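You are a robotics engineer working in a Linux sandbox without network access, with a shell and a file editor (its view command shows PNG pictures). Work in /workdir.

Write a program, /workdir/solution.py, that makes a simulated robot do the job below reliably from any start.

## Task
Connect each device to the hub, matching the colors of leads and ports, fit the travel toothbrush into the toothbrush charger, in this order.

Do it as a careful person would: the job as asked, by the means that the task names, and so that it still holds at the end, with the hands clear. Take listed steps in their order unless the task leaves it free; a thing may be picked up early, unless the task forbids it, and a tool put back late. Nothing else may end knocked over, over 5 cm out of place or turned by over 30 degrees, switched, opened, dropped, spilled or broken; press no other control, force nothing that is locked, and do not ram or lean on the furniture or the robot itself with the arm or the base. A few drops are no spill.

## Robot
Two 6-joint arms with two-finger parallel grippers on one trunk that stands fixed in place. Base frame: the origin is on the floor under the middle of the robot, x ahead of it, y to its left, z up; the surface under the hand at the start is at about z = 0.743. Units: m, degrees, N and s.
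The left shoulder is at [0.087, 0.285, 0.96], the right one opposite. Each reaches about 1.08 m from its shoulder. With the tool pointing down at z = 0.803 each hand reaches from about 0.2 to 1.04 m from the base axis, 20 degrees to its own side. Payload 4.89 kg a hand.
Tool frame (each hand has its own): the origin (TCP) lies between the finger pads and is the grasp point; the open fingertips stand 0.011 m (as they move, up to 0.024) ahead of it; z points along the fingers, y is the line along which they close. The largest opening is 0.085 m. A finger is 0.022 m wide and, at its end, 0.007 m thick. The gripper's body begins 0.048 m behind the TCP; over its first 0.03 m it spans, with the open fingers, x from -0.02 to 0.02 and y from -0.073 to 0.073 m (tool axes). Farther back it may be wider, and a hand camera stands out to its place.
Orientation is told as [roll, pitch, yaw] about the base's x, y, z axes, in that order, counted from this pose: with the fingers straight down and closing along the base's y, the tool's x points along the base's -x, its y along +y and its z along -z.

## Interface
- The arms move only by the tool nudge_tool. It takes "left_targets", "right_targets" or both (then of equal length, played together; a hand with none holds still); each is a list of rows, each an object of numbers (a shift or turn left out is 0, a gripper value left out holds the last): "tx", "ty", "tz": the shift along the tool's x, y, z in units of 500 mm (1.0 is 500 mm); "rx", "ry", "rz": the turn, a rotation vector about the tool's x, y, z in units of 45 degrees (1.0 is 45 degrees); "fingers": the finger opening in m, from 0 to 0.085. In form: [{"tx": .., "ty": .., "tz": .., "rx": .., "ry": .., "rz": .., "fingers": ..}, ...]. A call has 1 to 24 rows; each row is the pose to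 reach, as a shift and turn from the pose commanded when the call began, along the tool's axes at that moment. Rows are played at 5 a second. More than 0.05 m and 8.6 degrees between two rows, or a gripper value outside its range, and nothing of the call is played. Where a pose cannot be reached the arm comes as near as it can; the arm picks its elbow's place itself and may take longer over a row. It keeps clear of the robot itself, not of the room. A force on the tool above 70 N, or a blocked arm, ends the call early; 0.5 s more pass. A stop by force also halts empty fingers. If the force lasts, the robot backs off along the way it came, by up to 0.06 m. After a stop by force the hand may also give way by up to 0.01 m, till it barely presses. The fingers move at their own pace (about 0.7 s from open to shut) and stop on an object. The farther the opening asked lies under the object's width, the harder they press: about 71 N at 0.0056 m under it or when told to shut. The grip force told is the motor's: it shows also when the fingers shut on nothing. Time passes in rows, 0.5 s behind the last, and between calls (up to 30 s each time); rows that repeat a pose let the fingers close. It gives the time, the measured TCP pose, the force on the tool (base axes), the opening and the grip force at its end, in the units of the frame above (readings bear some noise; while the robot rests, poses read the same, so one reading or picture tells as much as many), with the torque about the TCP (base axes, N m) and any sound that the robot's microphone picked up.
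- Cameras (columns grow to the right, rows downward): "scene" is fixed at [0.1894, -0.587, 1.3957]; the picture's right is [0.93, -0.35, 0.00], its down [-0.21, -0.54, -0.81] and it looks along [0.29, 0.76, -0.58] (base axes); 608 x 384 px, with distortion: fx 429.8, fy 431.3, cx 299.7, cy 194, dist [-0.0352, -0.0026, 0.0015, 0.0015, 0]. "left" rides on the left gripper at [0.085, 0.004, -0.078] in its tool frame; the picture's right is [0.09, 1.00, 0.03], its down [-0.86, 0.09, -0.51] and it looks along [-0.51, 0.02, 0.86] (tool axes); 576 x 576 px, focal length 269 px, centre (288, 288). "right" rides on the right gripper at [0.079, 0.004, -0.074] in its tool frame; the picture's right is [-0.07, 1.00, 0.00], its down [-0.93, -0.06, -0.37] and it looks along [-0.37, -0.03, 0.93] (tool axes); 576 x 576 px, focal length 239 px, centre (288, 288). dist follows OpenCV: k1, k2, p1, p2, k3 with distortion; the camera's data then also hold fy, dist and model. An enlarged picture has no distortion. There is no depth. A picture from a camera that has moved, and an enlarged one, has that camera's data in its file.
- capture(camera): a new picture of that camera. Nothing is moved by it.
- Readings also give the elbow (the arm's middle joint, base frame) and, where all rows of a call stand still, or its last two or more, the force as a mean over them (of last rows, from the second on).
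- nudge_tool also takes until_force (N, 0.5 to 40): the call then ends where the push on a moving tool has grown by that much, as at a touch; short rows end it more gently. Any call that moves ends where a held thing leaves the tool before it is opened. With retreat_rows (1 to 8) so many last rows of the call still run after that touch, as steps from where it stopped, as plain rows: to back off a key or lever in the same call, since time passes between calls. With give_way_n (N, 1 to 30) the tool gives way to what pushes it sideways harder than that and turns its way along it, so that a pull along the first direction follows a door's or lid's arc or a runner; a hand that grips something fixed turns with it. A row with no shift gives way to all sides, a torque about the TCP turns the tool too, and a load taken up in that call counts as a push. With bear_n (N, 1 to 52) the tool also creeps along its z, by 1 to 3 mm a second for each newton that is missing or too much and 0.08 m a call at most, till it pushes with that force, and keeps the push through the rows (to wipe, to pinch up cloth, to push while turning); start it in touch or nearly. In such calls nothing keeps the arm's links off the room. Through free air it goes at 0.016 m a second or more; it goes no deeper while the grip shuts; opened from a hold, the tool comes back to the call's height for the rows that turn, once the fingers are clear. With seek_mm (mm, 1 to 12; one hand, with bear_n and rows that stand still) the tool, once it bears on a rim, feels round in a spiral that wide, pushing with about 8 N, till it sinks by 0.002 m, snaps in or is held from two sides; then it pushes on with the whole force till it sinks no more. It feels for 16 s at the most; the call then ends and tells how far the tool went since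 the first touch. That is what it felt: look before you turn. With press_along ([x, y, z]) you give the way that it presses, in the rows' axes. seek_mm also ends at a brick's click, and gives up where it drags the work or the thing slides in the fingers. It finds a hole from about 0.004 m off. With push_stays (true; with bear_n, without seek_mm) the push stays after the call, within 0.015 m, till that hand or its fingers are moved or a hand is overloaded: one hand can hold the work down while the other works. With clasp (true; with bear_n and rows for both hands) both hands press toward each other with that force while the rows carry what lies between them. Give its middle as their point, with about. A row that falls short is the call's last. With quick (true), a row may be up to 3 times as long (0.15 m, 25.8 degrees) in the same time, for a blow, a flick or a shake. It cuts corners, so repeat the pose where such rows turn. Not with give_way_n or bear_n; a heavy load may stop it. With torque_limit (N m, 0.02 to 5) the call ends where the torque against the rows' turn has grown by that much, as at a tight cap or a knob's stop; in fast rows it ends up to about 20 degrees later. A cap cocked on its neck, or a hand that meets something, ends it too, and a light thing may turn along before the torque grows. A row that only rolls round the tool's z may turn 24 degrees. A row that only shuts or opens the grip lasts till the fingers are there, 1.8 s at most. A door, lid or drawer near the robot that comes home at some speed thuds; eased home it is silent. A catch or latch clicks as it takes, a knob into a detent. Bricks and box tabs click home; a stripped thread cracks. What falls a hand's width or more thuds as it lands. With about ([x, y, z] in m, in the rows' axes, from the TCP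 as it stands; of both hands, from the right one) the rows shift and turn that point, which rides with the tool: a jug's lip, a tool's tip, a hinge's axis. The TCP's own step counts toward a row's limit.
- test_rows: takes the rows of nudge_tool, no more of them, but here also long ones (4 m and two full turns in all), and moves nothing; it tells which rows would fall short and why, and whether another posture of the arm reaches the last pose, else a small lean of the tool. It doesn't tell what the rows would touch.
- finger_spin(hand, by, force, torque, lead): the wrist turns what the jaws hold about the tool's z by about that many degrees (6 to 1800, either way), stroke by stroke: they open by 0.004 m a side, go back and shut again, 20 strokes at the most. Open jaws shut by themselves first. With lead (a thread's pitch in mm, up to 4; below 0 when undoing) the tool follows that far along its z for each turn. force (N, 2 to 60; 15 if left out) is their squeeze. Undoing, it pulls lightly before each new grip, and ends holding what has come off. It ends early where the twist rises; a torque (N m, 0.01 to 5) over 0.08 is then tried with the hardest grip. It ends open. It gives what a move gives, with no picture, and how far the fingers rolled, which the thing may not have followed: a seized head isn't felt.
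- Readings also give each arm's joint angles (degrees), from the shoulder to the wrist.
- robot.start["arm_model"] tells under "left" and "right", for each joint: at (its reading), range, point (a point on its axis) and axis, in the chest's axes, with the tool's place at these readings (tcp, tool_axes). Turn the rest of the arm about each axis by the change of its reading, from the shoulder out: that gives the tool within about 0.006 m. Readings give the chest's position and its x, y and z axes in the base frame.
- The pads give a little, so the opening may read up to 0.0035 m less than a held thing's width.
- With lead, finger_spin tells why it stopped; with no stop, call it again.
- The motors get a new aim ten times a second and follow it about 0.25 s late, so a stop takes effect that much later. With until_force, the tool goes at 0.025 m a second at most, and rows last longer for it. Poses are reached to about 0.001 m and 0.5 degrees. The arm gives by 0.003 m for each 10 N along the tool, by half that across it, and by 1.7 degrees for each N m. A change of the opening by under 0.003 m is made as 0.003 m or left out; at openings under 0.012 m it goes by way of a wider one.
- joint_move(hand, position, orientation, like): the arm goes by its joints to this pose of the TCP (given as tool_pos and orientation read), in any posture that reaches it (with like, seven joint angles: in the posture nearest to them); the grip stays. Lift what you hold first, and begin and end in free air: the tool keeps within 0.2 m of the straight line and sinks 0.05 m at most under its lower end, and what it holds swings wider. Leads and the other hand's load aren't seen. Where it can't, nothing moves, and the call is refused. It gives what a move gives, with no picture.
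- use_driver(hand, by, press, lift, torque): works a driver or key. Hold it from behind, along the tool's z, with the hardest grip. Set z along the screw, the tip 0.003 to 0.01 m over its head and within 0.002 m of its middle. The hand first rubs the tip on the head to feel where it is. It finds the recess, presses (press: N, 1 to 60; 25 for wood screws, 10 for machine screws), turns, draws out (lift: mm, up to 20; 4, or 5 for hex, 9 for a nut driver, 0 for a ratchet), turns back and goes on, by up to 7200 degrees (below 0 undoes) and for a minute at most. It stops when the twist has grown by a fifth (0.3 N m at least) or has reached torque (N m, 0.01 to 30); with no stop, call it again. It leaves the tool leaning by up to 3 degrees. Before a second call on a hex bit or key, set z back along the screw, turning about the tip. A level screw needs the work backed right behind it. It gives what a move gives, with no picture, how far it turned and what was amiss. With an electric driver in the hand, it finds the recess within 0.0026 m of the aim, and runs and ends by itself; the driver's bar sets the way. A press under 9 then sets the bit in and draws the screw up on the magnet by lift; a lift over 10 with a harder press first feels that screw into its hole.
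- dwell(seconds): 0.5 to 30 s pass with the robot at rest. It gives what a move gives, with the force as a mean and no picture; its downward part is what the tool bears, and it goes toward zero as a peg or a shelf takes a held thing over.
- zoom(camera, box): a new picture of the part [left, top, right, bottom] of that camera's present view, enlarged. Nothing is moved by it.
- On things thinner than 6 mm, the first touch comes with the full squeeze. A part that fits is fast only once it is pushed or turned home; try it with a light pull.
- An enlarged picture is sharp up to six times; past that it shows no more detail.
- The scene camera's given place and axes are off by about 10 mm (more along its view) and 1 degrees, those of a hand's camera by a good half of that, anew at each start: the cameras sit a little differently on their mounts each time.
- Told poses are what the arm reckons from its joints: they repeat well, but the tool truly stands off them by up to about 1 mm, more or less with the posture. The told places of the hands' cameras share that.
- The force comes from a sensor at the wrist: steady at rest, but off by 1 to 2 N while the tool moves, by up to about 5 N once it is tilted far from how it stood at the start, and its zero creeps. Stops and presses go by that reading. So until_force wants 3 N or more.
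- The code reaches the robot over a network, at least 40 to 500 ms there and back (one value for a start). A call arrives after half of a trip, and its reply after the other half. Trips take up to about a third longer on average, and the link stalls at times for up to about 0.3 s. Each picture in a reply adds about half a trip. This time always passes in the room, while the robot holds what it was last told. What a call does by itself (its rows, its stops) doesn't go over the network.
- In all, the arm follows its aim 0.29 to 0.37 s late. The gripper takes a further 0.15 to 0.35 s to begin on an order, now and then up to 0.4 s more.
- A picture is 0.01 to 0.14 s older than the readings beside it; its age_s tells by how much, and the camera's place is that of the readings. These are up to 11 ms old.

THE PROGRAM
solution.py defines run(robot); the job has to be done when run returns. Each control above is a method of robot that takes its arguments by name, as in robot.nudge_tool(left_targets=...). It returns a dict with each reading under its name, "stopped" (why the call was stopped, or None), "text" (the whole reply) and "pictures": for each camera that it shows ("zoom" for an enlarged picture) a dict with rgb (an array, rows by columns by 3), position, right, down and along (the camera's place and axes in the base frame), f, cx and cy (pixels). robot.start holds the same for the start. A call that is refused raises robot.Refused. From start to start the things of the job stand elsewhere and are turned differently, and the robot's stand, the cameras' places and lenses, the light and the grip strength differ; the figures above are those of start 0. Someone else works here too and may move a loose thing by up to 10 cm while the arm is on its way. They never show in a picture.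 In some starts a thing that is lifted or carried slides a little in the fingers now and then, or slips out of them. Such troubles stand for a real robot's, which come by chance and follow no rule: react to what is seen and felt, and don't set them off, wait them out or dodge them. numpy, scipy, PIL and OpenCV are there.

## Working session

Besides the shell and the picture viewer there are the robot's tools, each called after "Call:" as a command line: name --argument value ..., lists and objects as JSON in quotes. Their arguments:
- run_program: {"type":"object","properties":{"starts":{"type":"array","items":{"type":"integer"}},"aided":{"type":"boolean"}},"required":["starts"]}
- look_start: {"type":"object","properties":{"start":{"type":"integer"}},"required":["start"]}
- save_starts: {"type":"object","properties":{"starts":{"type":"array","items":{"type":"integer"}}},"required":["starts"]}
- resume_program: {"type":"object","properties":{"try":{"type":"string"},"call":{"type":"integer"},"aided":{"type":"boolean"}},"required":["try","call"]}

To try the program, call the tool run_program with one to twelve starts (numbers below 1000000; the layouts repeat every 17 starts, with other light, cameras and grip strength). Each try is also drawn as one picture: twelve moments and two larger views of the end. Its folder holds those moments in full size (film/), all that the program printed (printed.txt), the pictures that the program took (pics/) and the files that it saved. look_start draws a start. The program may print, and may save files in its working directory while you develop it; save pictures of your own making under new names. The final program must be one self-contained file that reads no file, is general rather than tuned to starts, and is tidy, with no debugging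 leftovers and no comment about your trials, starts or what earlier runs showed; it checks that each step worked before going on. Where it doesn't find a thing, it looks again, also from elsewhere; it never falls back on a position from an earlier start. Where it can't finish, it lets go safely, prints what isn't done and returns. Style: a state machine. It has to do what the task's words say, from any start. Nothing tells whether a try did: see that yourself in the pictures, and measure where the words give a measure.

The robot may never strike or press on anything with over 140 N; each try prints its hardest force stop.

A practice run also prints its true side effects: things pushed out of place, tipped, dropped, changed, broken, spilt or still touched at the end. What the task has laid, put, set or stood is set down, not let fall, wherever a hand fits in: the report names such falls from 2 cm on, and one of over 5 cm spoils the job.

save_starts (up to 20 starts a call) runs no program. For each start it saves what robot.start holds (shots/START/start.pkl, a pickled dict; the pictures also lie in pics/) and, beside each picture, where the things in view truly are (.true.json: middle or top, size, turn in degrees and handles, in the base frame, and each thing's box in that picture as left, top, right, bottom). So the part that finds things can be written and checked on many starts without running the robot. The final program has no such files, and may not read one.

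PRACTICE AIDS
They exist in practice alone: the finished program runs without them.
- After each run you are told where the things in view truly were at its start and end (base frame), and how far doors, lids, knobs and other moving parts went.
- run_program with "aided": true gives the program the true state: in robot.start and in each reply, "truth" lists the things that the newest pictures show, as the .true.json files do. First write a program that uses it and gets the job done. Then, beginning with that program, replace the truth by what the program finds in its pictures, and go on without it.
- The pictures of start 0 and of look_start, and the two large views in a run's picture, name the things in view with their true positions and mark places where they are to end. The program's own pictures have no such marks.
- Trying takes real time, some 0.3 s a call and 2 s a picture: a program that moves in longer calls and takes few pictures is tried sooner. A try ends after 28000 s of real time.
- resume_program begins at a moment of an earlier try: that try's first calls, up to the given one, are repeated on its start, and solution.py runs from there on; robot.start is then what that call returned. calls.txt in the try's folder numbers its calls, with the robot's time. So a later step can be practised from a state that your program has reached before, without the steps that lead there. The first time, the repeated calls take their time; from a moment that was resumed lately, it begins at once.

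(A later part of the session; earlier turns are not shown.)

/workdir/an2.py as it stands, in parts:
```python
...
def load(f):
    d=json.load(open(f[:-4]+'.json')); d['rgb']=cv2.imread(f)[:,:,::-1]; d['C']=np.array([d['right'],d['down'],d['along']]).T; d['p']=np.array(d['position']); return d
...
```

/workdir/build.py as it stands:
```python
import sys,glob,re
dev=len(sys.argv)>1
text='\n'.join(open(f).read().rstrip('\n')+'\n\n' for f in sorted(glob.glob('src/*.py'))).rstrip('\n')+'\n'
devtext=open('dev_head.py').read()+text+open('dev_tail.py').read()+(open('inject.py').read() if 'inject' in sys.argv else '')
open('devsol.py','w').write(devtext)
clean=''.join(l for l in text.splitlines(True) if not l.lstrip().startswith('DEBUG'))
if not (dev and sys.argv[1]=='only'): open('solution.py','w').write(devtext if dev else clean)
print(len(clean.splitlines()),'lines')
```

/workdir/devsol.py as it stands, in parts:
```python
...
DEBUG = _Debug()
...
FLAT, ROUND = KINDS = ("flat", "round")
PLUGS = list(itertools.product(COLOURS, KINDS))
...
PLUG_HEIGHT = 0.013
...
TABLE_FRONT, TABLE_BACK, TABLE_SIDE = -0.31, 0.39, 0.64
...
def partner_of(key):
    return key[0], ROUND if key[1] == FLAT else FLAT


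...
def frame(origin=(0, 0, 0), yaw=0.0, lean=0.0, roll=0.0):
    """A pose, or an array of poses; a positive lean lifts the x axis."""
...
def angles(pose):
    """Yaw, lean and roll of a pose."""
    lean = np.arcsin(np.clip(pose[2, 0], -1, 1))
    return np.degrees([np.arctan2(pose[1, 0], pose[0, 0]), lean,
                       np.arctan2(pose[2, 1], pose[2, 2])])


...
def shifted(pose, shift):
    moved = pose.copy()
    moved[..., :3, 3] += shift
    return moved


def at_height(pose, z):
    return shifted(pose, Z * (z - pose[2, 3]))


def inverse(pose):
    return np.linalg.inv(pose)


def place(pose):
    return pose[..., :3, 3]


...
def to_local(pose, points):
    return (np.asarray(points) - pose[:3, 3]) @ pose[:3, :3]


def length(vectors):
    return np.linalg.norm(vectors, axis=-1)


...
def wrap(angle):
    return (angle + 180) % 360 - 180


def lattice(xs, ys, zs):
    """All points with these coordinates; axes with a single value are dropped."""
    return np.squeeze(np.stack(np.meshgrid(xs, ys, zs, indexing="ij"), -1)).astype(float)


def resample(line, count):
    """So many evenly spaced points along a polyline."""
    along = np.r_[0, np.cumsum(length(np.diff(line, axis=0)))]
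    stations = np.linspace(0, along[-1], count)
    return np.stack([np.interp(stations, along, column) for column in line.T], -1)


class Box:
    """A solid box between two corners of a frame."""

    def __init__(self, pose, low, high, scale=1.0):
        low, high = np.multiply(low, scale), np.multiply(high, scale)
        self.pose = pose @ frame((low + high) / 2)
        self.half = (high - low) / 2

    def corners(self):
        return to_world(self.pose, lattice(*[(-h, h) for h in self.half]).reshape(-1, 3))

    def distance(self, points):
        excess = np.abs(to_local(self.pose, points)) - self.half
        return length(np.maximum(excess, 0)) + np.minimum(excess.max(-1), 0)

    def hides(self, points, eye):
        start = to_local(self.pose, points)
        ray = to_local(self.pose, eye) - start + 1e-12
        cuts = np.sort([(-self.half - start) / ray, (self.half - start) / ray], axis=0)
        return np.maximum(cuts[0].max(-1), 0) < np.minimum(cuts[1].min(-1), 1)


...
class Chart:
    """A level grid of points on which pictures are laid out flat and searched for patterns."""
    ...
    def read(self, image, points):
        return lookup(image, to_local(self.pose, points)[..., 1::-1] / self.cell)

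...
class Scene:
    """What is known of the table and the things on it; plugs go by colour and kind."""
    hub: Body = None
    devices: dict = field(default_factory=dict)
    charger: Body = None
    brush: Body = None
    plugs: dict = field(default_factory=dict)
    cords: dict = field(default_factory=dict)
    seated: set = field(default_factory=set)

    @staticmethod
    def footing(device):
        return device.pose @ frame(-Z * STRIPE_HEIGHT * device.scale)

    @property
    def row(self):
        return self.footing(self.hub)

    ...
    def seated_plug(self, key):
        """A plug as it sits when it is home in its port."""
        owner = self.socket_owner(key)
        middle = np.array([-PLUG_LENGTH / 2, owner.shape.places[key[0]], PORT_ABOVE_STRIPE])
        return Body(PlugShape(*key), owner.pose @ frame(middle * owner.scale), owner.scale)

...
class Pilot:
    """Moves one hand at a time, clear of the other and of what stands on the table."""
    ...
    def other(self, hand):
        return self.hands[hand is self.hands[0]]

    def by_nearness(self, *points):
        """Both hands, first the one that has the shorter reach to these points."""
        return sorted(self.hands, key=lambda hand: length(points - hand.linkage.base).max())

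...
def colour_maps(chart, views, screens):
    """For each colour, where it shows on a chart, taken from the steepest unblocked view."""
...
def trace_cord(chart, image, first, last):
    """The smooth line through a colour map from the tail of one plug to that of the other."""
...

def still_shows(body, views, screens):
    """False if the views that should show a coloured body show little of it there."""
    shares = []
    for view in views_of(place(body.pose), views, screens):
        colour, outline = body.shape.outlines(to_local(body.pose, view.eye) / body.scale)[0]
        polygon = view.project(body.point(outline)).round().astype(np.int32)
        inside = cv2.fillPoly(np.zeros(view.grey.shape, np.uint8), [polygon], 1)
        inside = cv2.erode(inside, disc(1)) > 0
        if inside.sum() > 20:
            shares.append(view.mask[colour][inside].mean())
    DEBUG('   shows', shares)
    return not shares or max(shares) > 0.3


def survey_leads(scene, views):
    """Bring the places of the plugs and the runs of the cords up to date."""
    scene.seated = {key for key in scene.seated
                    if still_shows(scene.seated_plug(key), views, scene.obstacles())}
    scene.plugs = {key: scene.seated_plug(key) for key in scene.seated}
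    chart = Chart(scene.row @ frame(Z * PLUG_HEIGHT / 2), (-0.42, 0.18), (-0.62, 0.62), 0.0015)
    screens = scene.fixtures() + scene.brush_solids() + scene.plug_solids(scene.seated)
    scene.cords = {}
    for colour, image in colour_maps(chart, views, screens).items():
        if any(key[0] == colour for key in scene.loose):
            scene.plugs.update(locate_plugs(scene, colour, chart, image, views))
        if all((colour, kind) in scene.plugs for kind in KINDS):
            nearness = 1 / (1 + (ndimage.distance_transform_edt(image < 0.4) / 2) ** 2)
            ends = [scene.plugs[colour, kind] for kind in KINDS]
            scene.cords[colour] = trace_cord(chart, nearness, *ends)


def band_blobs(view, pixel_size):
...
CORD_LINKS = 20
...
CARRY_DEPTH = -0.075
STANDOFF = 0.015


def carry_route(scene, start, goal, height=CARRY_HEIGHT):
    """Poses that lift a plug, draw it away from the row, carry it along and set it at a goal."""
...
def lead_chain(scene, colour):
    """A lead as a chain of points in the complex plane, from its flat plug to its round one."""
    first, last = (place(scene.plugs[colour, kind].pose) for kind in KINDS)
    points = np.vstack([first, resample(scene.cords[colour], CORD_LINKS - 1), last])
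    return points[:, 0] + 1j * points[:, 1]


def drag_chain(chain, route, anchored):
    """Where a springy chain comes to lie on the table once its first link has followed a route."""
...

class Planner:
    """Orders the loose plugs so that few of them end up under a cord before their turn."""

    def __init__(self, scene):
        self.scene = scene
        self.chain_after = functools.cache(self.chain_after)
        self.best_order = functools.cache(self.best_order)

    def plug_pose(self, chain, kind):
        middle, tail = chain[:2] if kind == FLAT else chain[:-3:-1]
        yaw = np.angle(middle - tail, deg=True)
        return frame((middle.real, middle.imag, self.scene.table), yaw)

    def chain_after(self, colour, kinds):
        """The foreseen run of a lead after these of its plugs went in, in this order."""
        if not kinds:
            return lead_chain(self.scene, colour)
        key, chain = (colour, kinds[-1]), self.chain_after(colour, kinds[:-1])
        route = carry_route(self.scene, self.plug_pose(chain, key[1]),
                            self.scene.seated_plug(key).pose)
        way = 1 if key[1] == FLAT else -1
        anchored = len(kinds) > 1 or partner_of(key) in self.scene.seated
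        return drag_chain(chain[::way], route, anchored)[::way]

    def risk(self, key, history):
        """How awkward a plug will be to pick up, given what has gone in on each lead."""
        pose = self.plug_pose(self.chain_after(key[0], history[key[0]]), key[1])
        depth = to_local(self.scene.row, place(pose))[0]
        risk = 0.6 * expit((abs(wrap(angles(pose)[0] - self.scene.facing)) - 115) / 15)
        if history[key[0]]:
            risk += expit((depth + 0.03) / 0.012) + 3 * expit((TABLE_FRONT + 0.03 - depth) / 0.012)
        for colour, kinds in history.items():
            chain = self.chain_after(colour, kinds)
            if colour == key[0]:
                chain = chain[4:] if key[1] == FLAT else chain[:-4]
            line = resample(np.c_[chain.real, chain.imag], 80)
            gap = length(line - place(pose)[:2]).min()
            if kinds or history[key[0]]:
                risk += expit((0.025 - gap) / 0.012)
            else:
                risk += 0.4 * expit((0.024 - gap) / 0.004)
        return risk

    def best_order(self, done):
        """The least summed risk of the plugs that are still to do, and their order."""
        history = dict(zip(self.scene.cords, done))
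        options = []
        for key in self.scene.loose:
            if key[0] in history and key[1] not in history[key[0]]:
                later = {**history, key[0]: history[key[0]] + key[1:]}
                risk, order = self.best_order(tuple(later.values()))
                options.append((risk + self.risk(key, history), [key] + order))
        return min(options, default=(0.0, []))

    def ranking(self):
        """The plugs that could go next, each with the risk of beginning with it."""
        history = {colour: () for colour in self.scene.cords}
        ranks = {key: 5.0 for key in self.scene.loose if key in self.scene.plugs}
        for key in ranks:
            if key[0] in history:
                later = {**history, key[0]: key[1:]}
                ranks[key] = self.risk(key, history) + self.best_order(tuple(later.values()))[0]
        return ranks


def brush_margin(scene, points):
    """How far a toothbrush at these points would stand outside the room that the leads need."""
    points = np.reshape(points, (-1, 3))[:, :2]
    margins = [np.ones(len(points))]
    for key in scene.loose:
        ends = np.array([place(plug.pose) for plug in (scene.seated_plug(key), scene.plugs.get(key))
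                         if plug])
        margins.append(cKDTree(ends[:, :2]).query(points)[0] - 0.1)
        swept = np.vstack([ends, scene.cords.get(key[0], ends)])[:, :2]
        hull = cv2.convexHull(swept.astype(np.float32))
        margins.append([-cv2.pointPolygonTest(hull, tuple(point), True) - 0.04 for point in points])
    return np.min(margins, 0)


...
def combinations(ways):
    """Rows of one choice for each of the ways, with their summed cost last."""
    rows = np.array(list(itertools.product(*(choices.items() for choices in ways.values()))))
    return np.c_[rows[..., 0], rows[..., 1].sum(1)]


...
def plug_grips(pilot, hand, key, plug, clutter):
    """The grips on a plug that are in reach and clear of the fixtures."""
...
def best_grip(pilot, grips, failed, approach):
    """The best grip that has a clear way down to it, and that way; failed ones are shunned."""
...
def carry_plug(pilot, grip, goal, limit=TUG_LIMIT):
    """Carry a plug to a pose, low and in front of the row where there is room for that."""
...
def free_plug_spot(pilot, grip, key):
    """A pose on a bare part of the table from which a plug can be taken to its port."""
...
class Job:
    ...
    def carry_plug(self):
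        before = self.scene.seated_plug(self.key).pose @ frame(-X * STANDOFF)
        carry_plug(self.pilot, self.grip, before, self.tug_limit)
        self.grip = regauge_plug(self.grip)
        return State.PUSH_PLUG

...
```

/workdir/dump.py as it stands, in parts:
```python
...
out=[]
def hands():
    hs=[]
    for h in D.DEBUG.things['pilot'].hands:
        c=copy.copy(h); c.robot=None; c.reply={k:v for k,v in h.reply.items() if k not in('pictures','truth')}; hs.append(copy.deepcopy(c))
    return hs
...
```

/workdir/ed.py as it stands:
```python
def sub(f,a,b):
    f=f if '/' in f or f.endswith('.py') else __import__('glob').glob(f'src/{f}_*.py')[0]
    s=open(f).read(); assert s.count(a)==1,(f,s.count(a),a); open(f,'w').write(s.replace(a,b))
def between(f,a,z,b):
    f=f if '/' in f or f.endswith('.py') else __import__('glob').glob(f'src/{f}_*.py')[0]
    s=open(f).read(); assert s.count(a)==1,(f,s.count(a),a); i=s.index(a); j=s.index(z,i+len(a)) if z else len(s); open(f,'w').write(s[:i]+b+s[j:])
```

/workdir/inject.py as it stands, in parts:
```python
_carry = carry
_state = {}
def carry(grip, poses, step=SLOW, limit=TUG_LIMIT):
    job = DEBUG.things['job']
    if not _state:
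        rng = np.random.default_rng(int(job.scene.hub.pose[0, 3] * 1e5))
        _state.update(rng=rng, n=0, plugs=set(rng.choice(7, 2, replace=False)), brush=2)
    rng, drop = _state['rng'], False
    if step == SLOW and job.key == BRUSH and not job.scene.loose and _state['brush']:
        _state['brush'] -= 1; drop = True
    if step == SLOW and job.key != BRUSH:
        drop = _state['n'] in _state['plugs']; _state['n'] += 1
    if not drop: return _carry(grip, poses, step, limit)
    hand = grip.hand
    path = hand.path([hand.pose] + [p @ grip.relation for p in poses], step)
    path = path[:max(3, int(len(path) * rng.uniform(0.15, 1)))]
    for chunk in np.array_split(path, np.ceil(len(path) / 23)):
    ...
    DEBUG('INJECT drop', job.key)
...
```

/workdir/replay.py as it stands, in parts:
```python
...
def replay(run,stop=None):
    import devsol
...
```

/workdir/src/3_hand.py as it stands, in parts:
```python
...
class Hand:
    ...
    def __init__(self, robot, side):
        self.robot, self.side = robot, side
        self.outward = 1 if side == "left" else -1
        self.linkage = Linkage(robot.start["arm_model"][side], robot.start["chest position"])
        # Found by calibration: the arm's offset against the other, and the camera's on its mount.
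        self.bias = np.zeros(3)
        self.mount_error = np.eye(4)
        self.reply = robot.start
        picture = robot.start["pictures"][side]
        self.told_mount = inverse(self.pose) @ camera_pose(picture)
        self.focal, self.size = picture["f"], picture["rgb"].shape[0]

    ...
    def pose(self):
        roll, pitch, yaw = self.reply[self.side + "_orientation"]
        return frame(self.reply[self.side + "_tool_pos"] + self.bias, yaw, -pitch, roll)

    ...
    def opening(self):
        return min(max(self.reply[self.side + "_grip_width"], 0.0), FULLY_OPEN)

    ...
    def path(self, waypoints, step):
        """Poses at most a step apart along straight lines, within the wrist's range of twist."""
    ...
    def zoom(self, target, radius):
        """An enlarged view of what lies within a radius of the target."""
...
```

View /workdir/v/t.png

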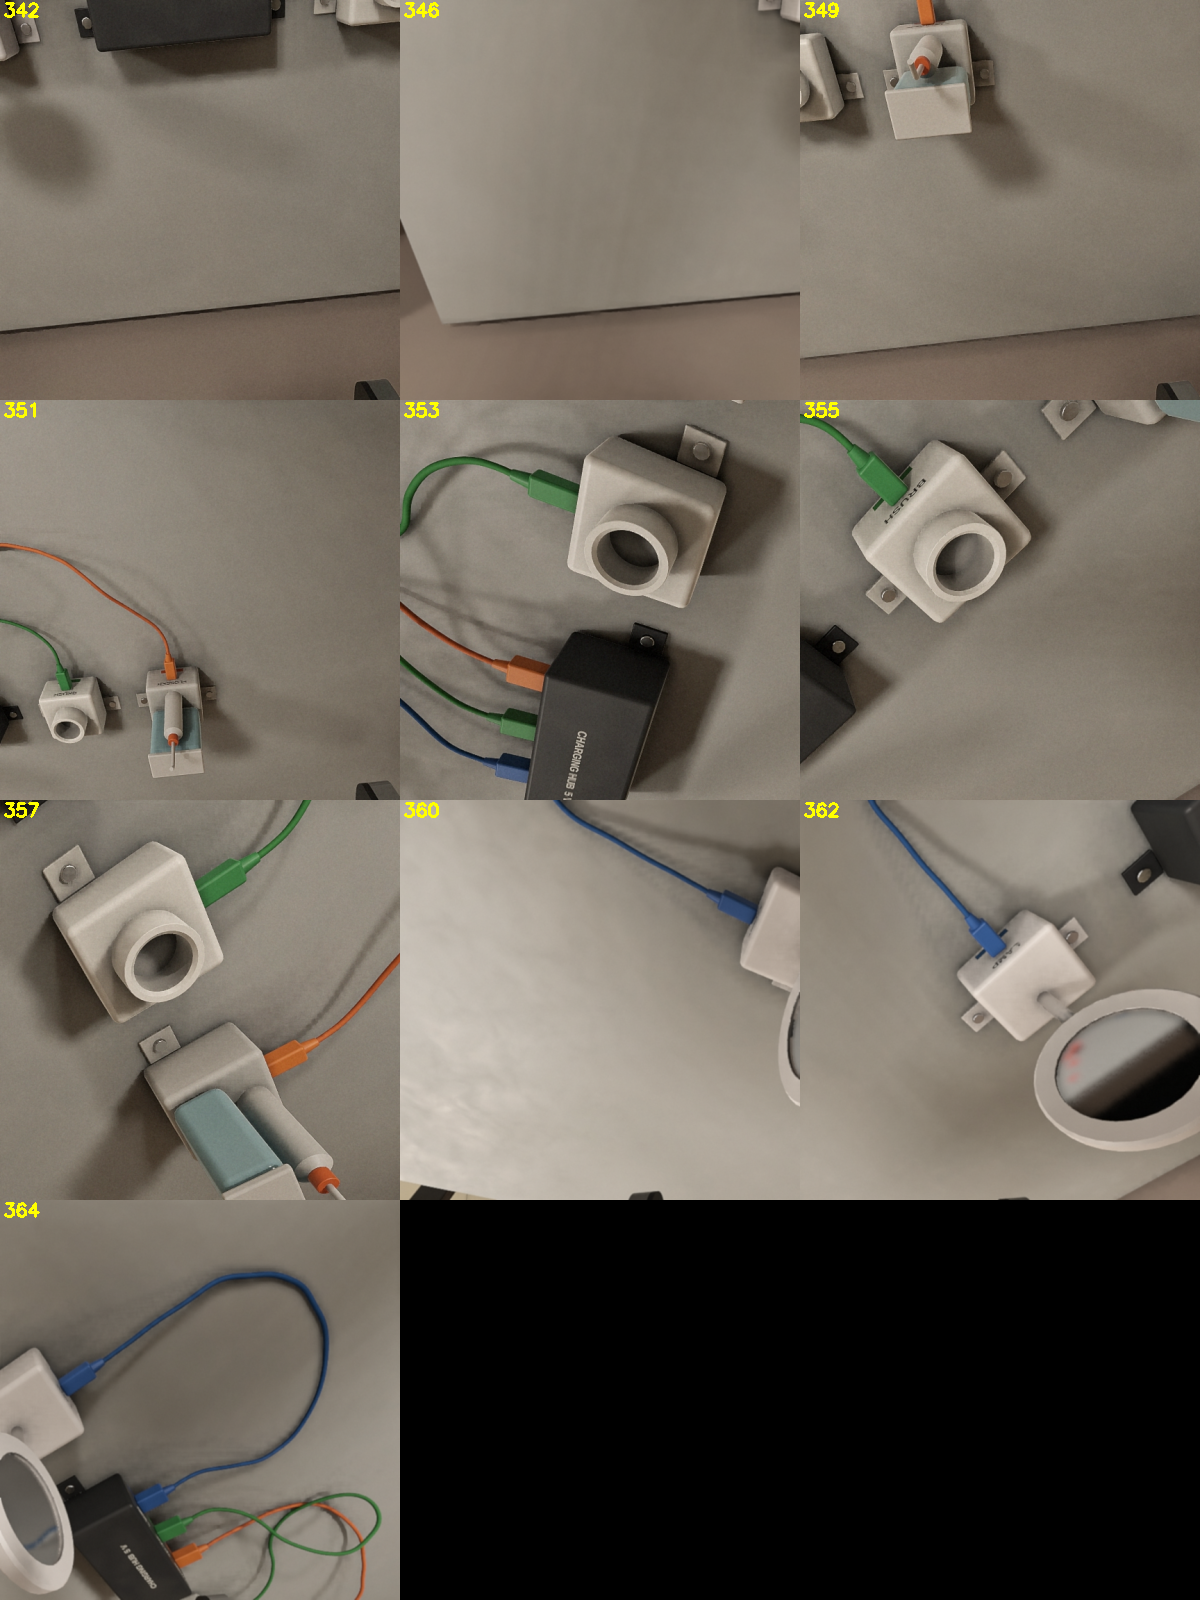

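```bash
cd /workdir && cat > ends.py <<'E'
# ends.py PREFIX [cols size]: last overhead picture of the table's middle in each try
import sys,cv2,glob,json,numpy as np,os
cols,size=(int(a) for a in (sys.argv[2:4] or (4,360)))
ims=[]
for run in sorted(glob.glob(f'runs/{sys.argv[1]}_start*')):
    fs=sorted(glob.glob(run+'/pics/*zoom.json')); info=[json.load(open(f)) for f in fs]
    high=[d['position'][2]>1.15 for d in info]
    i=max(k for k in range(len(fs)-2) if all(high[k:k+3]) and abs(info[k+1]['position'][1]-info[k+2]['position'][1])>0.8 and int(os.path.basename(fs[k+2])[:3])-int(os.path.basename(fs[k+1])[:3])==1)
    im=cv2.imread(fs[i][:-4]+'png')
    im=cv2.resize(im,(size,size),interpolation=cv2.INTER_AREA)[size//5:]; cv2.putText(im,run.split('start')[1],(3,16),0,0.6,(0,255,255),2); ims.append(im)
while len(ims)%cols: ims.append(ims[0]*0)
cv2.imwrite('v/t.png',np.vstack([np.hstack(ims[k:k+cols]) for k in range(0,len(ims),cols)]))
E
python3 ends.py 020
```

```text
(no output)
```

View /workdir/v/t.png

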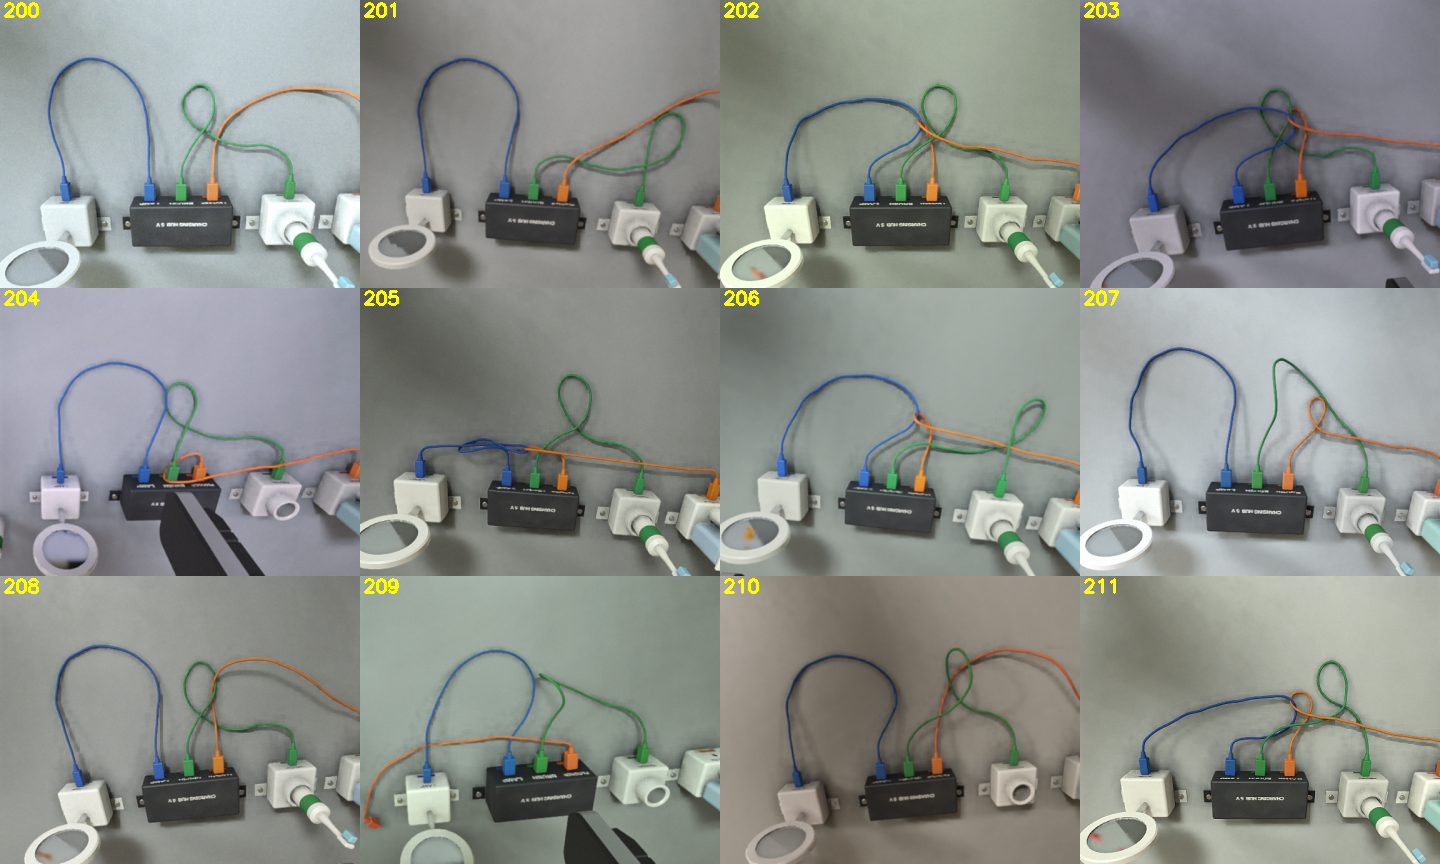

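```bash
cd /workdir && cat off.py dump.py replay.py; ls dump | head -50; sed -n '/^class Chart/,/^class [A-Z]/p' src/2_vision.py | head -60
```

```text
import pickle,glob,numpy as np,devsol
from devsol import *
np.set_printoptions(precision=3,suppress=True,linewidth=160)
def cases(run):
    for e in pickle.load(open(f'dump/{run}.pkl','rb')):
        if e[0]=='survey':
            p=Pilot.__new__(Pilot); p.scene=e[2]; p.hands=e[3]
        else: yield (p,*e[1:])
def case(run,n): return next(c for c in cases(run) if c[1]==n)
def last(run):
    e=[e for e in pickle.load(open(f'dump/{run}.pkl','rb')) if e[0]=='survey'][-1]
    p=Pilot.__new__(Pilot); p.scene=e[2]; p.hands=e[3]; return p
import sys,pickle,copy,os,importlib.util,numpy as np
run=sys.argv[1]
spec=importlib.util.spec_from_file_location('devsol',f'runs/devsol_{run[:3]}.py'); D=importlib.util.module_from_spec(spec); sys.modules['devsol']=D; spec.loader.exec_module(D)
import replay
out=[]
def hands():
    hs=[]
    for h in D.DEBUG.things['pilot'].hands:
        c=copy.copy(h); c.robot=None; c.reply={k:v for k,v in h.reply.items() if k not in('pictures','truth')}; hs.append(copy.deepcopy(c))
    return hs
D.DEBUG.survey=lambda scene,views: out.append(('survey',D.DEBUG.n,copy.deepcopy(scene),hands()))
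w=D.DEBUG.watch
def watch(**k):
    w(**k)
    if 'clutter' in k: out.append(('inspect',D.DEBUG.n,D.DEBUG.things['job'].key,k['plug'],k['clutter']))
D.DEBUG.watch=watch; D.DEBUG.out=open(os.devnull,'w')
replay.replay(run); pickle.dump(out,open(f'dump/{run}.pkl','wb')); print(run,len(out),D.DEBUG.n)
import sys,pickle,numpy as np,cv2,glob
import json
def records(run):
    files={c:iter(sorted(glob.glob(f'runs/{run}/pics/*_{c}.png'),key=lambda f:int(f.split('/')[-1].split('_')[0]))) for c in ('left','right','scene','zoom')}
    for line in open(glob.glob(f'runs/{run}/**/rec.txt',recursive=True)[0]):
        rec=json.loads(line)
        for c,p in rec[2]['pictures'].items(): p['file']=next(files[c],None)
        yield rec
def decode(r):
    r=dict(r); r['pictures']={k:dict(p) for k,p in r['pictures'].items()}
    for p in r['pictures'].values():
        if p['file'] is None: raise End('no more pictures')
        im=cv2.imread(p['file'])[:,:,::-1]
        if int(im.sum())!=p['rgb']: print('picture differs',p['file'])
        p['rgb']=im
    return r
class End(BaseException): pass
class Fake:
    fake=True
    class Refused(Exception): pass
    def __init__(s,run,stop=None):
        s.it=records(run); s.start=decode(next(s.it)[2]); s.n=0; s.stop=stop
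    def __getattr__(s,name):
        def call(**kw):
            s.n+=1
            if s.stop and s.n>s.stop: raise End('stop')
            rec=next(s.it,None)
            if rec is None or rec[0]!=name: raise End(f'diverged at {s.n}: {name} vs {rec and rec[0]}')
            return decode(rec[2])
        return call
def replay(run,stop=None):
    import devsol
    devsol.DEBUG.n=0; devsol.DEBUG.truth.clear()
    try: devsol.run(Fake(run,stop))
    except End as e: print(e)
    return devsol.DEBUG.things
if __name__=='__main__': replay(sys.argv[1],int(sys.argv[2]) if len(sys.argv)>2 else None)
014_start0.pkl
014_start1.pkl
014_start10.pkl
014_start11.pkl
014_start12.pkl
014_start13.pkl
014_start14.pkl
014_start16.pkl
014_start3.pkl
014_start5.pkl
014_start7.pkl
014_start8.pkl
015_start10.pkl
015_start23.pkl
016_start10.pkl
016_start18.pkl
016_start25.pkl
016_start29.pkl
016_start31.pkl
class Chart:
    """A level grid of points on which pictures are laid out flat and searched for patterns."""

    def __init__(self, pose, xs, ys, cell):
        self.pose, self.cell = pose @ frame((xs[0], ys[0], 0)), cell
        self.points = to_world(pose, lattice(np.arange(*xs, cell), np.arange(*ys, cell), 0))

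    def read(self, image, points):
        return lookup(image, to_local(self.pose, points)[..., 1::-1] / self.cell)

    def match(self, image, patches, yaw):
        """Weighted sum of an image's means over rectangles (x range, y range, weight)."""
        reach = max(np.hypot(np.abs(xs).max(), np.abs(ys).max()) for xs, ys, _ in patches)
        steps = self.cell * np.arange(-np.ceil(reach / self.cell), np.ceil(reach / self.cell) + 1)
        x, y, _ = np.moveaxis(to_local(frame(yaw=yaw), lattice(steps, steps, 0)), 2, 0)
        kernel = np.zeros(x.shape, np.float32)
        for xs, ys, weight in patches:
            depth = np.min([x - xs[0], xs[1] - x, y - ys[0], ys[1] - y], 0)
            cover = np.clip(depth / self.cell + 0.5, 0, 1)
            kernel += weight * cover / cover.sum()
        return cv2.filter2D(image.astype(np.float32), -1, kernel, borderType=cv2.BORDER_CONSTANT)

    def peaks(self, scores, least, apart, yaws=0.0):
        """Scores and poses of the highest points that lie apart, best first."""
        scores, yaws, found = scores.copy(), np.broadcast_to(yaws, scores.shape), []
        while scores.max() > least and len(found) < 8:
            index = np.unravel_index(scores.argmax(), scores.shape)
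            pose = frame(self.points[index], angles(self.pose)[0] + yaws[index])
            found.append(Match(float(scores[index]), pose))
            scores[length(self.points - self.points[index]) < apart] = least
        return found

    def search(self, layers, yaws, least, apart):
        """Where a pattern fits that consists of patches in several images."""
        scores = np.array([sum(self.match(image, patches, yaw) for image, patches in layers)
                           for yaw in yaws])
        return self.peaks(scores.max(0), least, apart, np.asarray(yaws)[scores.argmax(0)])


@dataclass(order=True)
class Match:
```

```bash
cd /workdir && python3 - <<'E'
s=open('dump.py').read()
s=s.replace("D.DEBUG.survey=lambda scene,views: out.append(('survey',D.DEBUG.n,copy.deepcopy(scene),hands()))",
"""maps={}
_cm=D.colour_maps
def cm(chart,views,screens):
    r=_cm(chart,views,screens); maps['m']={c:(255*v).astype(np.uint8) for c,v in r.items()}; return r
D.colour_maps=cm
D.DEBUG.survey=lambda scene,views: out.append(('survey',D.DEBUG.n,copy.deepcopy(scene),hands(),maps['m']))""")
s=s.replace("replay.replay(run);","replay.replay(run,int(sys.argv[2]) if len(sys.argv)>2 else None);")
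open('dump.py','w').write(s)
E
time (for s in 25 31 36 37 38 40 42 43; do echo 019_start$s; done | OMP_NUM_THREADS=1 OPENBLAS_NUM_THREADS=1 timeout 560 xargs -P2 -I{} python3 dump.py {} 380)
```

```text
CARRY_PLUG: injected drop
LAY_PLUG: injected drop
SEAT_BRUSH: injected drop
stop
019_start31 19 381
CARRY_PLUG: the thing was held up on its way
LAY_PLUG: injected drop
CARRY_PLUG: the thing was held up on its way
PICK_PLUG: the fingers did not close on the thing alone
CARRY_PLUG: injected drop
stop
019_start25 21 381
CARRY_PLUG: injected drop
CARRY_PLUG: injected drop
SEAT_BRUSH: injected drop
stop
019_start37 18 381
CARRY_PLUG: injected drop
CARRY_PLUG: injected drop
SEAT_BRUSH: injected drop
stop
019_start36 18 381
CARRY_PLUG: injected drop
CARRY_PLUG: injected drop
SEAT_BRUSH: injected drop
PARK_BRUSH: injected drop
stop
019_start40 18 381
CARRY_PLUG: injected drop
CARRY_PLUG: injected drop
SEAT_BRUSH: injected drop
PARK_BRUSH: injected drop
stop
019_start38 18 381
CARRY_PLUG: injected drop
LAY_PLUG: injected drop
PUSH_PLUG: the thing was held up on its way
LAY_PLUG: the thing was held up on its way
stop
019_start43 19 381
PARK_BRUSH: the thing was held up on its way
CARRY_PLUG: injected drop
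LAY_PLUG: the thing was held up on its way
CARRY_PLUG: injected drop
LAY_PLUG: the thing was held up on its way
stop
019_start42 18 381
real	6m1.049s
user	11m38.063s
sys	0m8.983s
```

```bash
cd /workdir && python3 - <<'E'
from ed import *
sub('4','''    """What is known of the table and the things on it; plugs go by colour and kind."""
''','''    """What is known of the table and the things on it.

    Plugs go by colour and kind, overlaps of cords by lower colour, upper colour and sense.
    """
''')
sub('4','''    cords: dict = field(default_factory=dict)
''','''    cords: dict = field(default_factory=dict)
    overlaps: frozenset = frozenset()
''')
sub('1','''class Box:
''','''def planar(points):
    """Points as seen from above, as complex numbers."""
    return np.asarray(points) @ (1, 1j, 0)


def crossings(line, other):
    """The points at which one planar line crosses another, and the sense (1 or -1) of each."""
    steps, other_steps = np.diff(line)[:, None], np.diff(other)
    offsets = (other[:-1] - line[:-1, None]).conj()
    areas = (steps.conj() * other_steps).imag + 1e-15
    shares = np.array([(offsets * other_steps).imag, (offsets * steps).imag]) / areas
    met = ((shares >= 0) & (shares < 1)).all(0)
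    return (line[:-1, None] + shares[0] * steps)[met], np.sign(areas[met])


class Box:
''')
sub('6','''def still_shows(''','''def find_overlaps(cords, chart, maps):
    """At each crossing of two cords, the one whose colour shows there lies on top."""
    for lower, upper in itertools.permutations(cords, 2):
        for point, sense in zip(*crossings(planar(cords[lower]), planar(cords[upper]))):
            spot = (point.real, point.imag, 0) + lattice(*[(-0.001, 0, 0.001)] * 2, 0)
            if chart.read(maps[upper] - maps[lower], spot).mean() > 0:
                yield lower, upper, sense


def still_shows(''')
sub('6','''    scene.cords = {}
    for colour, image in colour_maps(chart, views, screens).items():
''','''    scene.cords, maps = {}, colour_maps(chart, views, screens)
    for colour, image in maps.items():
''')
sub('6','''            scene.cords[colour] = trace_cord(chart, nearness, *ends)
''','''            scene.cords[colour] = trace_cord(chart, nearness, *ends)
    scene.overlaps = frozenset(find_overlaps(scene.cords, chart, maps))
''')
E
python3 build.py only; cat > t13.py <<'E'
from off import *
tiles=[]
for f in sorted(glob.glob('dump/019*')):
    for e in pickle.load(open(f,'rb'))[::2]:
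        if e[0]!='survey': continue
        scene,maps=e[2],{c:v/255 for c,v in e[4].items()}
        chart=Chart(scene.row @ frame(Z * PLUG_HEIGHT / 2), (-0.42, 0.18), (-0.62, 0.62), 0.0015)
        ov=set(find_overlaps(scene.cords,chart,maps))
        for a,b in itertools.combinations(scene.cords,2):
            for p,s in zip(*crossings(planar(scene.cords[a]),planar(scene.cords[b]))):
                pts=(p.real,p.imag,0)+lattice(*[np.linspace(-0.02,0.02,80)]*2,0)
                im=sum(chart.read(maps[c],pts)[...,None]*np.array(col) for c,col in (('orange',(0,128,255)),('green',(0,200,0)),('blue',(255,80,0)))).clip(0,255).astype(np.uint8)
                im=np.ascontiguousarray(im); cv2.circle(im,(40,40),1,(255,255,255))
                cv2.putText(im,b[0] if (a,b,s) in ov else a[0] if (b,a,-s) in ov else '?',(2,14),0,0.6,(255,255,255),1); im[0]=im[:,0]=90; tiles.append(im)
tiles=tiles[:84]
while len(tiles)%14: tiles.append(tiles[0]*0)
cv2.imwrite('v/t.png',np.vstack([np.hstack(tiles[k:k+14]) for k in range(0,len(tiles),14)]))
E
python3 t13.py
```

```text
2162 lines
```

View /workdir/v/t.png

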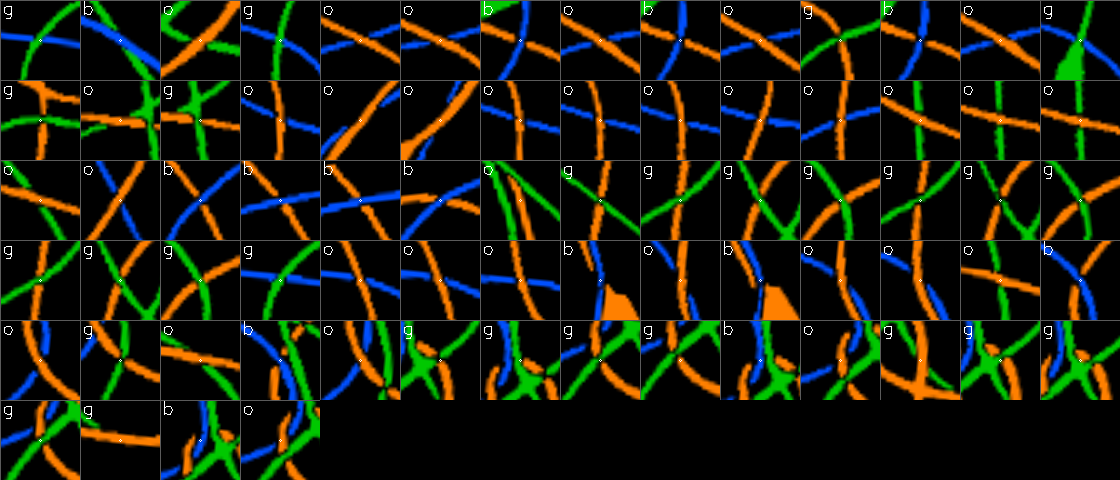

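```bash
cd /workdir && python3 - <<'E'
from ed import *
sub('7','''    """A lead as a chain of points in the complex plane, from its flat plug to its round one."""
    first, last = (place(scene.plugs[colour, kind].pose) for kind in KINDS)
    points = np.vstack([first, resample(scene.cords[colour], CORD_LINKS - 1), last])
    return points[:, 0] + 1j * points[:, 1]
''','''    """A lead as a chain of planar points, from its flat plug to its round one."""
    first, last = (place(scene.plugs[colour, kind].pose) for kind in KINDS)
    return planar([first, *resample(scene.cords[colour], CORD_LINKS - 1), last])
''')
sub('7','STANDOFF = 0.015\n','STANDOFF = 0.015\nTANGLE_RISK = 1.0\n')
between('7','class Planner:','def brush_margin','''class Planner:
    """Orders the loose plugs so that few get buried under cords and few cords get tangled.

    A history pairs each lead's colour with the kinds of its plugs that have been moved so far.
    """

    def __init__(self, scene):
        self.scene = scene
        self.chain_after = functools.cache(self.chain_after)
        self.route = functools.cache(self.route)
        self.risk = functools.cache(self.risk)
        self.outlook = functools.cache(self.outlook)

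    def route(self, key, moved):
        """The way that a plug will take, once these plugs of its lead have been moved."""
        chain = self.chain_after(key[0], moved)
        middle, tail = chain[:2] if key[1] == FLAT else chain[:-3:-1]
        start = frame((middle.real, middle.imag, self.scene.table), np.angle(middle - tail, True))
        return np.array(carry_route(self.scene, start, self.scene.seated_plug(key).pose))

    def chain_after(self, colour, moved):
        """The foreseen run of a lead after these of its plugs went in, in this order."""
        if not moved:
            return lead_chain(self.scene, colour)
        key, chain = (colour, moved[-1]), self.chain_after(colour, moved[:-1])
        way = 1 if key[1] == FLAT else -1
        anchored = len(moved) > 1 or partner_of(key) in self.scene.seated
        return drag_chain(chain[::way], self.route(key, moved[:-1]), anchored)[::way]

    def risk(self, key, history):
        """How awkward a plug will be to pick up."""
        dragged = dict(history)[key[0]]
        pose = self.route(key, dragged)[0]
        depth = to_local(self.scene.row, place(pose))[0]
        risk = 0.6 * expit((abs(wrap(angles(pose)[0] - self.scene.facing)) - 115) / 15)
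        if dragged:
            risk += expit((depth + 0.03) / 0.012) + 3 * expit((TABLE_FRONT + 0.03 - depth) / 0.012)
        for colour, moved in history:
            chain = self.chain_after(colour, moved)
            if colour == key[0]:
                chain = chain[4:] if key[1] == FLAT else chain[:-4]
            line = resample(np.c_[chain.real, chain.imag], 80)
            gap = length(line - place(pose)[:2]).min()
            if moved or dragged:
                risk += expit((0.025 - gap) / 0.012)
            else:
                risk += 0.4 * expit((0.024 - gap) / 0.004)
        return risk

    def move(self, key, history, overlaps):
        """How many tangles a plug's move makes, and the history and the overlaps after it.

        A cord gets wound round one that lies on it when its plug is carried back over that one.
        """
        own, moved = key[0], dict(history)
        path = planar(place(self.route(key, moved[own])))[::1 if key[1] == ROUND else -1]
        moved[own] += key[1:]
        tangles, later = 0, {overlap for overlap in overlaps if own not in overlap}
        for other in moved.keys() - {own}:
            chain = self.chain_after(other, moved[other])
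            tangles += any((own, other, -sense) in overlaps for sense in crossings(path, chain)[1])
            for sense in crossings(self.chain_after(own, moved[own]), chain)[1]:
                beneath = own, other, sense
                later.add(beneath if beneath in overlaps else (other, own, -sense))
        return tangles, tuple(moved.items()), frozenset(later)

    def outlook(self, history, overlaps):
        """The plugs that could go next, each with the least summed risk from there on."""
        risks = {}
        for (colour, moved), kind in itertools.product(history, KINDS):
            key = colour, kind
            if key in self.scene.loose and kind not in moved:
                tangles, *later = self.move(key, history, overlaps)
                risks[key] = (self.risk(key, history) + TANGLE_RISK * tangles
                              + min(self.outlook(*later).values(), default=0.0))
        return risks

    def ranking(self):
        """The loose plugs in sight with their risks; those of untraced leads come last."""
        risks = self.outlook(tuple((colour, ()) for colour in self.scene.cords), self.scene.overlaps)
        last = max(risks.values(), default=0.0) + 1
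        return {key: risks.get(key, last) for key in self.scene.loose if key in self.scene.plugs}


''')
E
python3 build.py only; cat > t14.py <<'E'
from off import *
import time
def plan(scene,w):
    devsol.TANGLE_RISK=w
    P.outlook.cache_clear()
    h,o=tuple((c,()) for c in scene.cords),scene.overlaps; s=[];R=T=0
    while (r:=P.outlook(h,o)):
        k=min(r,key=r.get); risk=P.risk(k,h); t,h,o=P.move(k,h,o); R+=risk;T+=t
        s.append(k[0][0]+k[1][0]+'*'*t+(f'({risk:.1f})' if risk>0.3 else ''))
    return f'{R:.1f} T{T} '+' '.join(s)
for f in sorted(glob.glob('dump/01[49]*')):
    e=pickle.load(open(f,'rb'))[0]; scene=e[2]
    if len(e)>4:
        chart=Chart(scene.row @ frame(Z * PLUG_HEIGHT / 2), (-0.42, 0.18), (-0.62, 0.62), 0.0015)
        scene.overlaps=frozenset(find_overlaps(scene.cords,chart,{c:v/255 for c,v in e[4].items()}))
    P=Planner(scene); t=time.time(); P.ranking(); t=time.time()-t
    print(f[14:-4],f'{t:.1f}s',plan(scene,0),'|',plan(scene,1),'|',plan(scene,3)[:6])
E
python3 t14.py
```

```text
2181 lines
0 0.3s 1.1 T2 br of bf(0.5) gf gr or**(0.3) | 2.2 T0 bf of or(0.3) br(1.1) gf gr(0.8) | 2.2 T0
1 0.3s 0.8 T1 bf br gr of(0.5) gf or* | 0.8 T0 bf br gr gf of(0.5) or | 0.8 T0
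10 0.3s 0.6 T2 gr br bf or* of(0.5) gf* | 1.6 T0 gr gf of or(0.8) br bf(0.7) | 1.6 T0
11 0.3s 0.0 T3 of br bf* gr gf or** | 0.5 T0 br bf gr gf or of(0.5) | 0.5 T0
12 0.3s 0.8 T2 bf gr br or* of(0.7) gf* | 1.1 T0 bf gr gf of or(1.0) br | 1.1 T0
13 0.3s 0.9 T3 gr of bf* gf(0.6) or** br | 1.7 T0 br bf gr gf(0.6) or of(0.8) | 1.7 T0
14 0.3s 0.1 T0 bf gf gr of or br | 0.1 T0 bf gf gr of or br | 0.1 T0
16 0.3s 0.5 T3 br of bf* gf gr or** | 0.5 T0 br bf gf gr of or | 0.5 T0
3 0.2s 0.3 T1 br of bf gf gr or* | 0.3 T1 br of bf gf gr or* | 0.3 T1
5 0.3s 1.0 T1 br or* of(0.7) bf gr gf | 1.2 T0 or br bf of(0.9) gr gf | 1.2 T0
7 0.3s 0.5 T3 gr of br bf* gf(0.3) or** | 0.5 T0 gr br bf gf(0.3) of or | 0.5 T0
8 0.3s 0.0 T1 br bf gr of gf or* | 0.0 T0 br bf gr gf of or | 0.0 T0
25 0.3s 0.1 T1 br bf gr of gf or* | 0.1 T0 br bf gr gf of or | 0.1 T0
31 0.3s 0.1 T0 bf gf gr of or br | 0.1 T0 bf gf gr of or br | 0.1 T0
36 0.3s 0.2 T3 br of bf* gr gf or** | 0.2 T0 br bf gr gf of or | 0.2 T0
37 0.2s 0.3 T2 br of bf* gf gr or* | 0.5 T1 br of gf gr or* bf | 0.5 T1
38 0.3s 0.2 T2 gr of br bf gf or** | 0.5 T1 of br bf or* gr gf(0.4) | 0.5 T1
40 0.2s 0.2 T1 gr of br bf gf or* | 0.2 T0 gr br bf gf of or | 0.2 T0
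42 0.2s 0.1 T1 br bf gr of gf or* | 0.1 T0 br bf gr gf of or | 0.1 T0
43 0.2s 0.1 T1 gr br bf of gf or* | 0.2 T0 gr br bf gf of or | 0.2 T0
```

```bash
cd /workdir && cat > t15.py <<'E'
# offline pick + carry feasibility for plugs near the row
from off import *
import sys,os,copy
DEBUG.out=open(os.devnull,'w')
def first(run):
    e=pickle.load(open(f'dump/{run}.pkl','rb'))[0]
    p=Pilot.__new__(Pilot); p.scene=e[2]; p.hands=e[3]; return p
def put(hand,pose,opening):
    y,l,r=angles(pose); hand.reply={**hand.reply,hand.side+'_orientation':[r,-l,y],hand.side+'_tool_pos':place(pose)-hand.bias,hand.side+'_grip_width':opening}
got={}
devsol.carry=lambda grip,poses,**k: got.update(poses=np.array(poses))
def trial(p,key,pose):
    s=p.scene; plug=replace(s.seated_plug(key),pose=pose); s.plugs[key]=plug
    hands=p.by_nearness(place(pose),place(s.seated_plug(key).pose))
    grips=[replace(g,cost=g.cost+2*r) for r,h in enumerate(hands) for g in plug_grips(p,h,key,plug,np.zeros((0,3)))]
    out=''
    try:
        g,route=best_grip(p,grips,[],0.03); put(g.hand,g.pose,g.width)
        out=f'{g.hand.side} {angles(g.relation).round()} direct {g.direct} cost {g.cost:.1f} '
        goal=s.seated_plug(key).pose@frame(-X*STANDOFF) if g.direct else shifted(free_plug_spot(p,g,key),0.012*Z)
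        out+=f'goal {to_local(s.row,place(goal))[:2]} '
        carry_plug(p,g,key,goal) if 'key' in carry_plug.__code__.co_varnames[:4] else carry_plug(p,g,goal)
        top=got['poses'][:,2,3].max()-s.table
        return top,out+f'top {top:.3f}'
    except Setback as e: return 9,out+str(e)
if __name__=='__main__':
    p=first('014_start5'); s=p.scene
    T=frame((0.637,-0.001,0),-7)@frame(X*0.0146)@inverse(at_height(s.row,0))
    s.hub=replace(s.hub,pose=T@s.hub.pose); s.devices={c:replace(d,pose=T@d.pose) for c,d in s.devices.items()}; s.charger=s.devices['green']
    s.brush=replace(s.brush,pose=frame((0.612,-0.36,s.brush.pose[2,3])))
    key=('orange',ROUND); s.seated=set(PLUGS)-{key}; s.plugs={k:s.seated_plug(k) for k in s.seated}; s.cords={}
    pose=frame((0.698,-0.268,s.table+0.0065),10)
    print(to_local(s.row,place(pose)),to_local(s.row,place(s.brush.pose)),trial(p,key,pose))
    s.brush=None; print(trial(p,key,pose))
E
python3 t15.py
```

```text
[ 0.078 -0.258  0.006] [ 0.004 -0.359  0.068] (9, 'left [ 0. 15.  0.] direct False cost 11.0 goal [-0.08 -0.16] there is no clear way to carry the thing')
(9, 'left [-0. 35.  0.] direct True cost 4.0 goal [-0.026  0.305] there is no clear way to carry the thing')
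```

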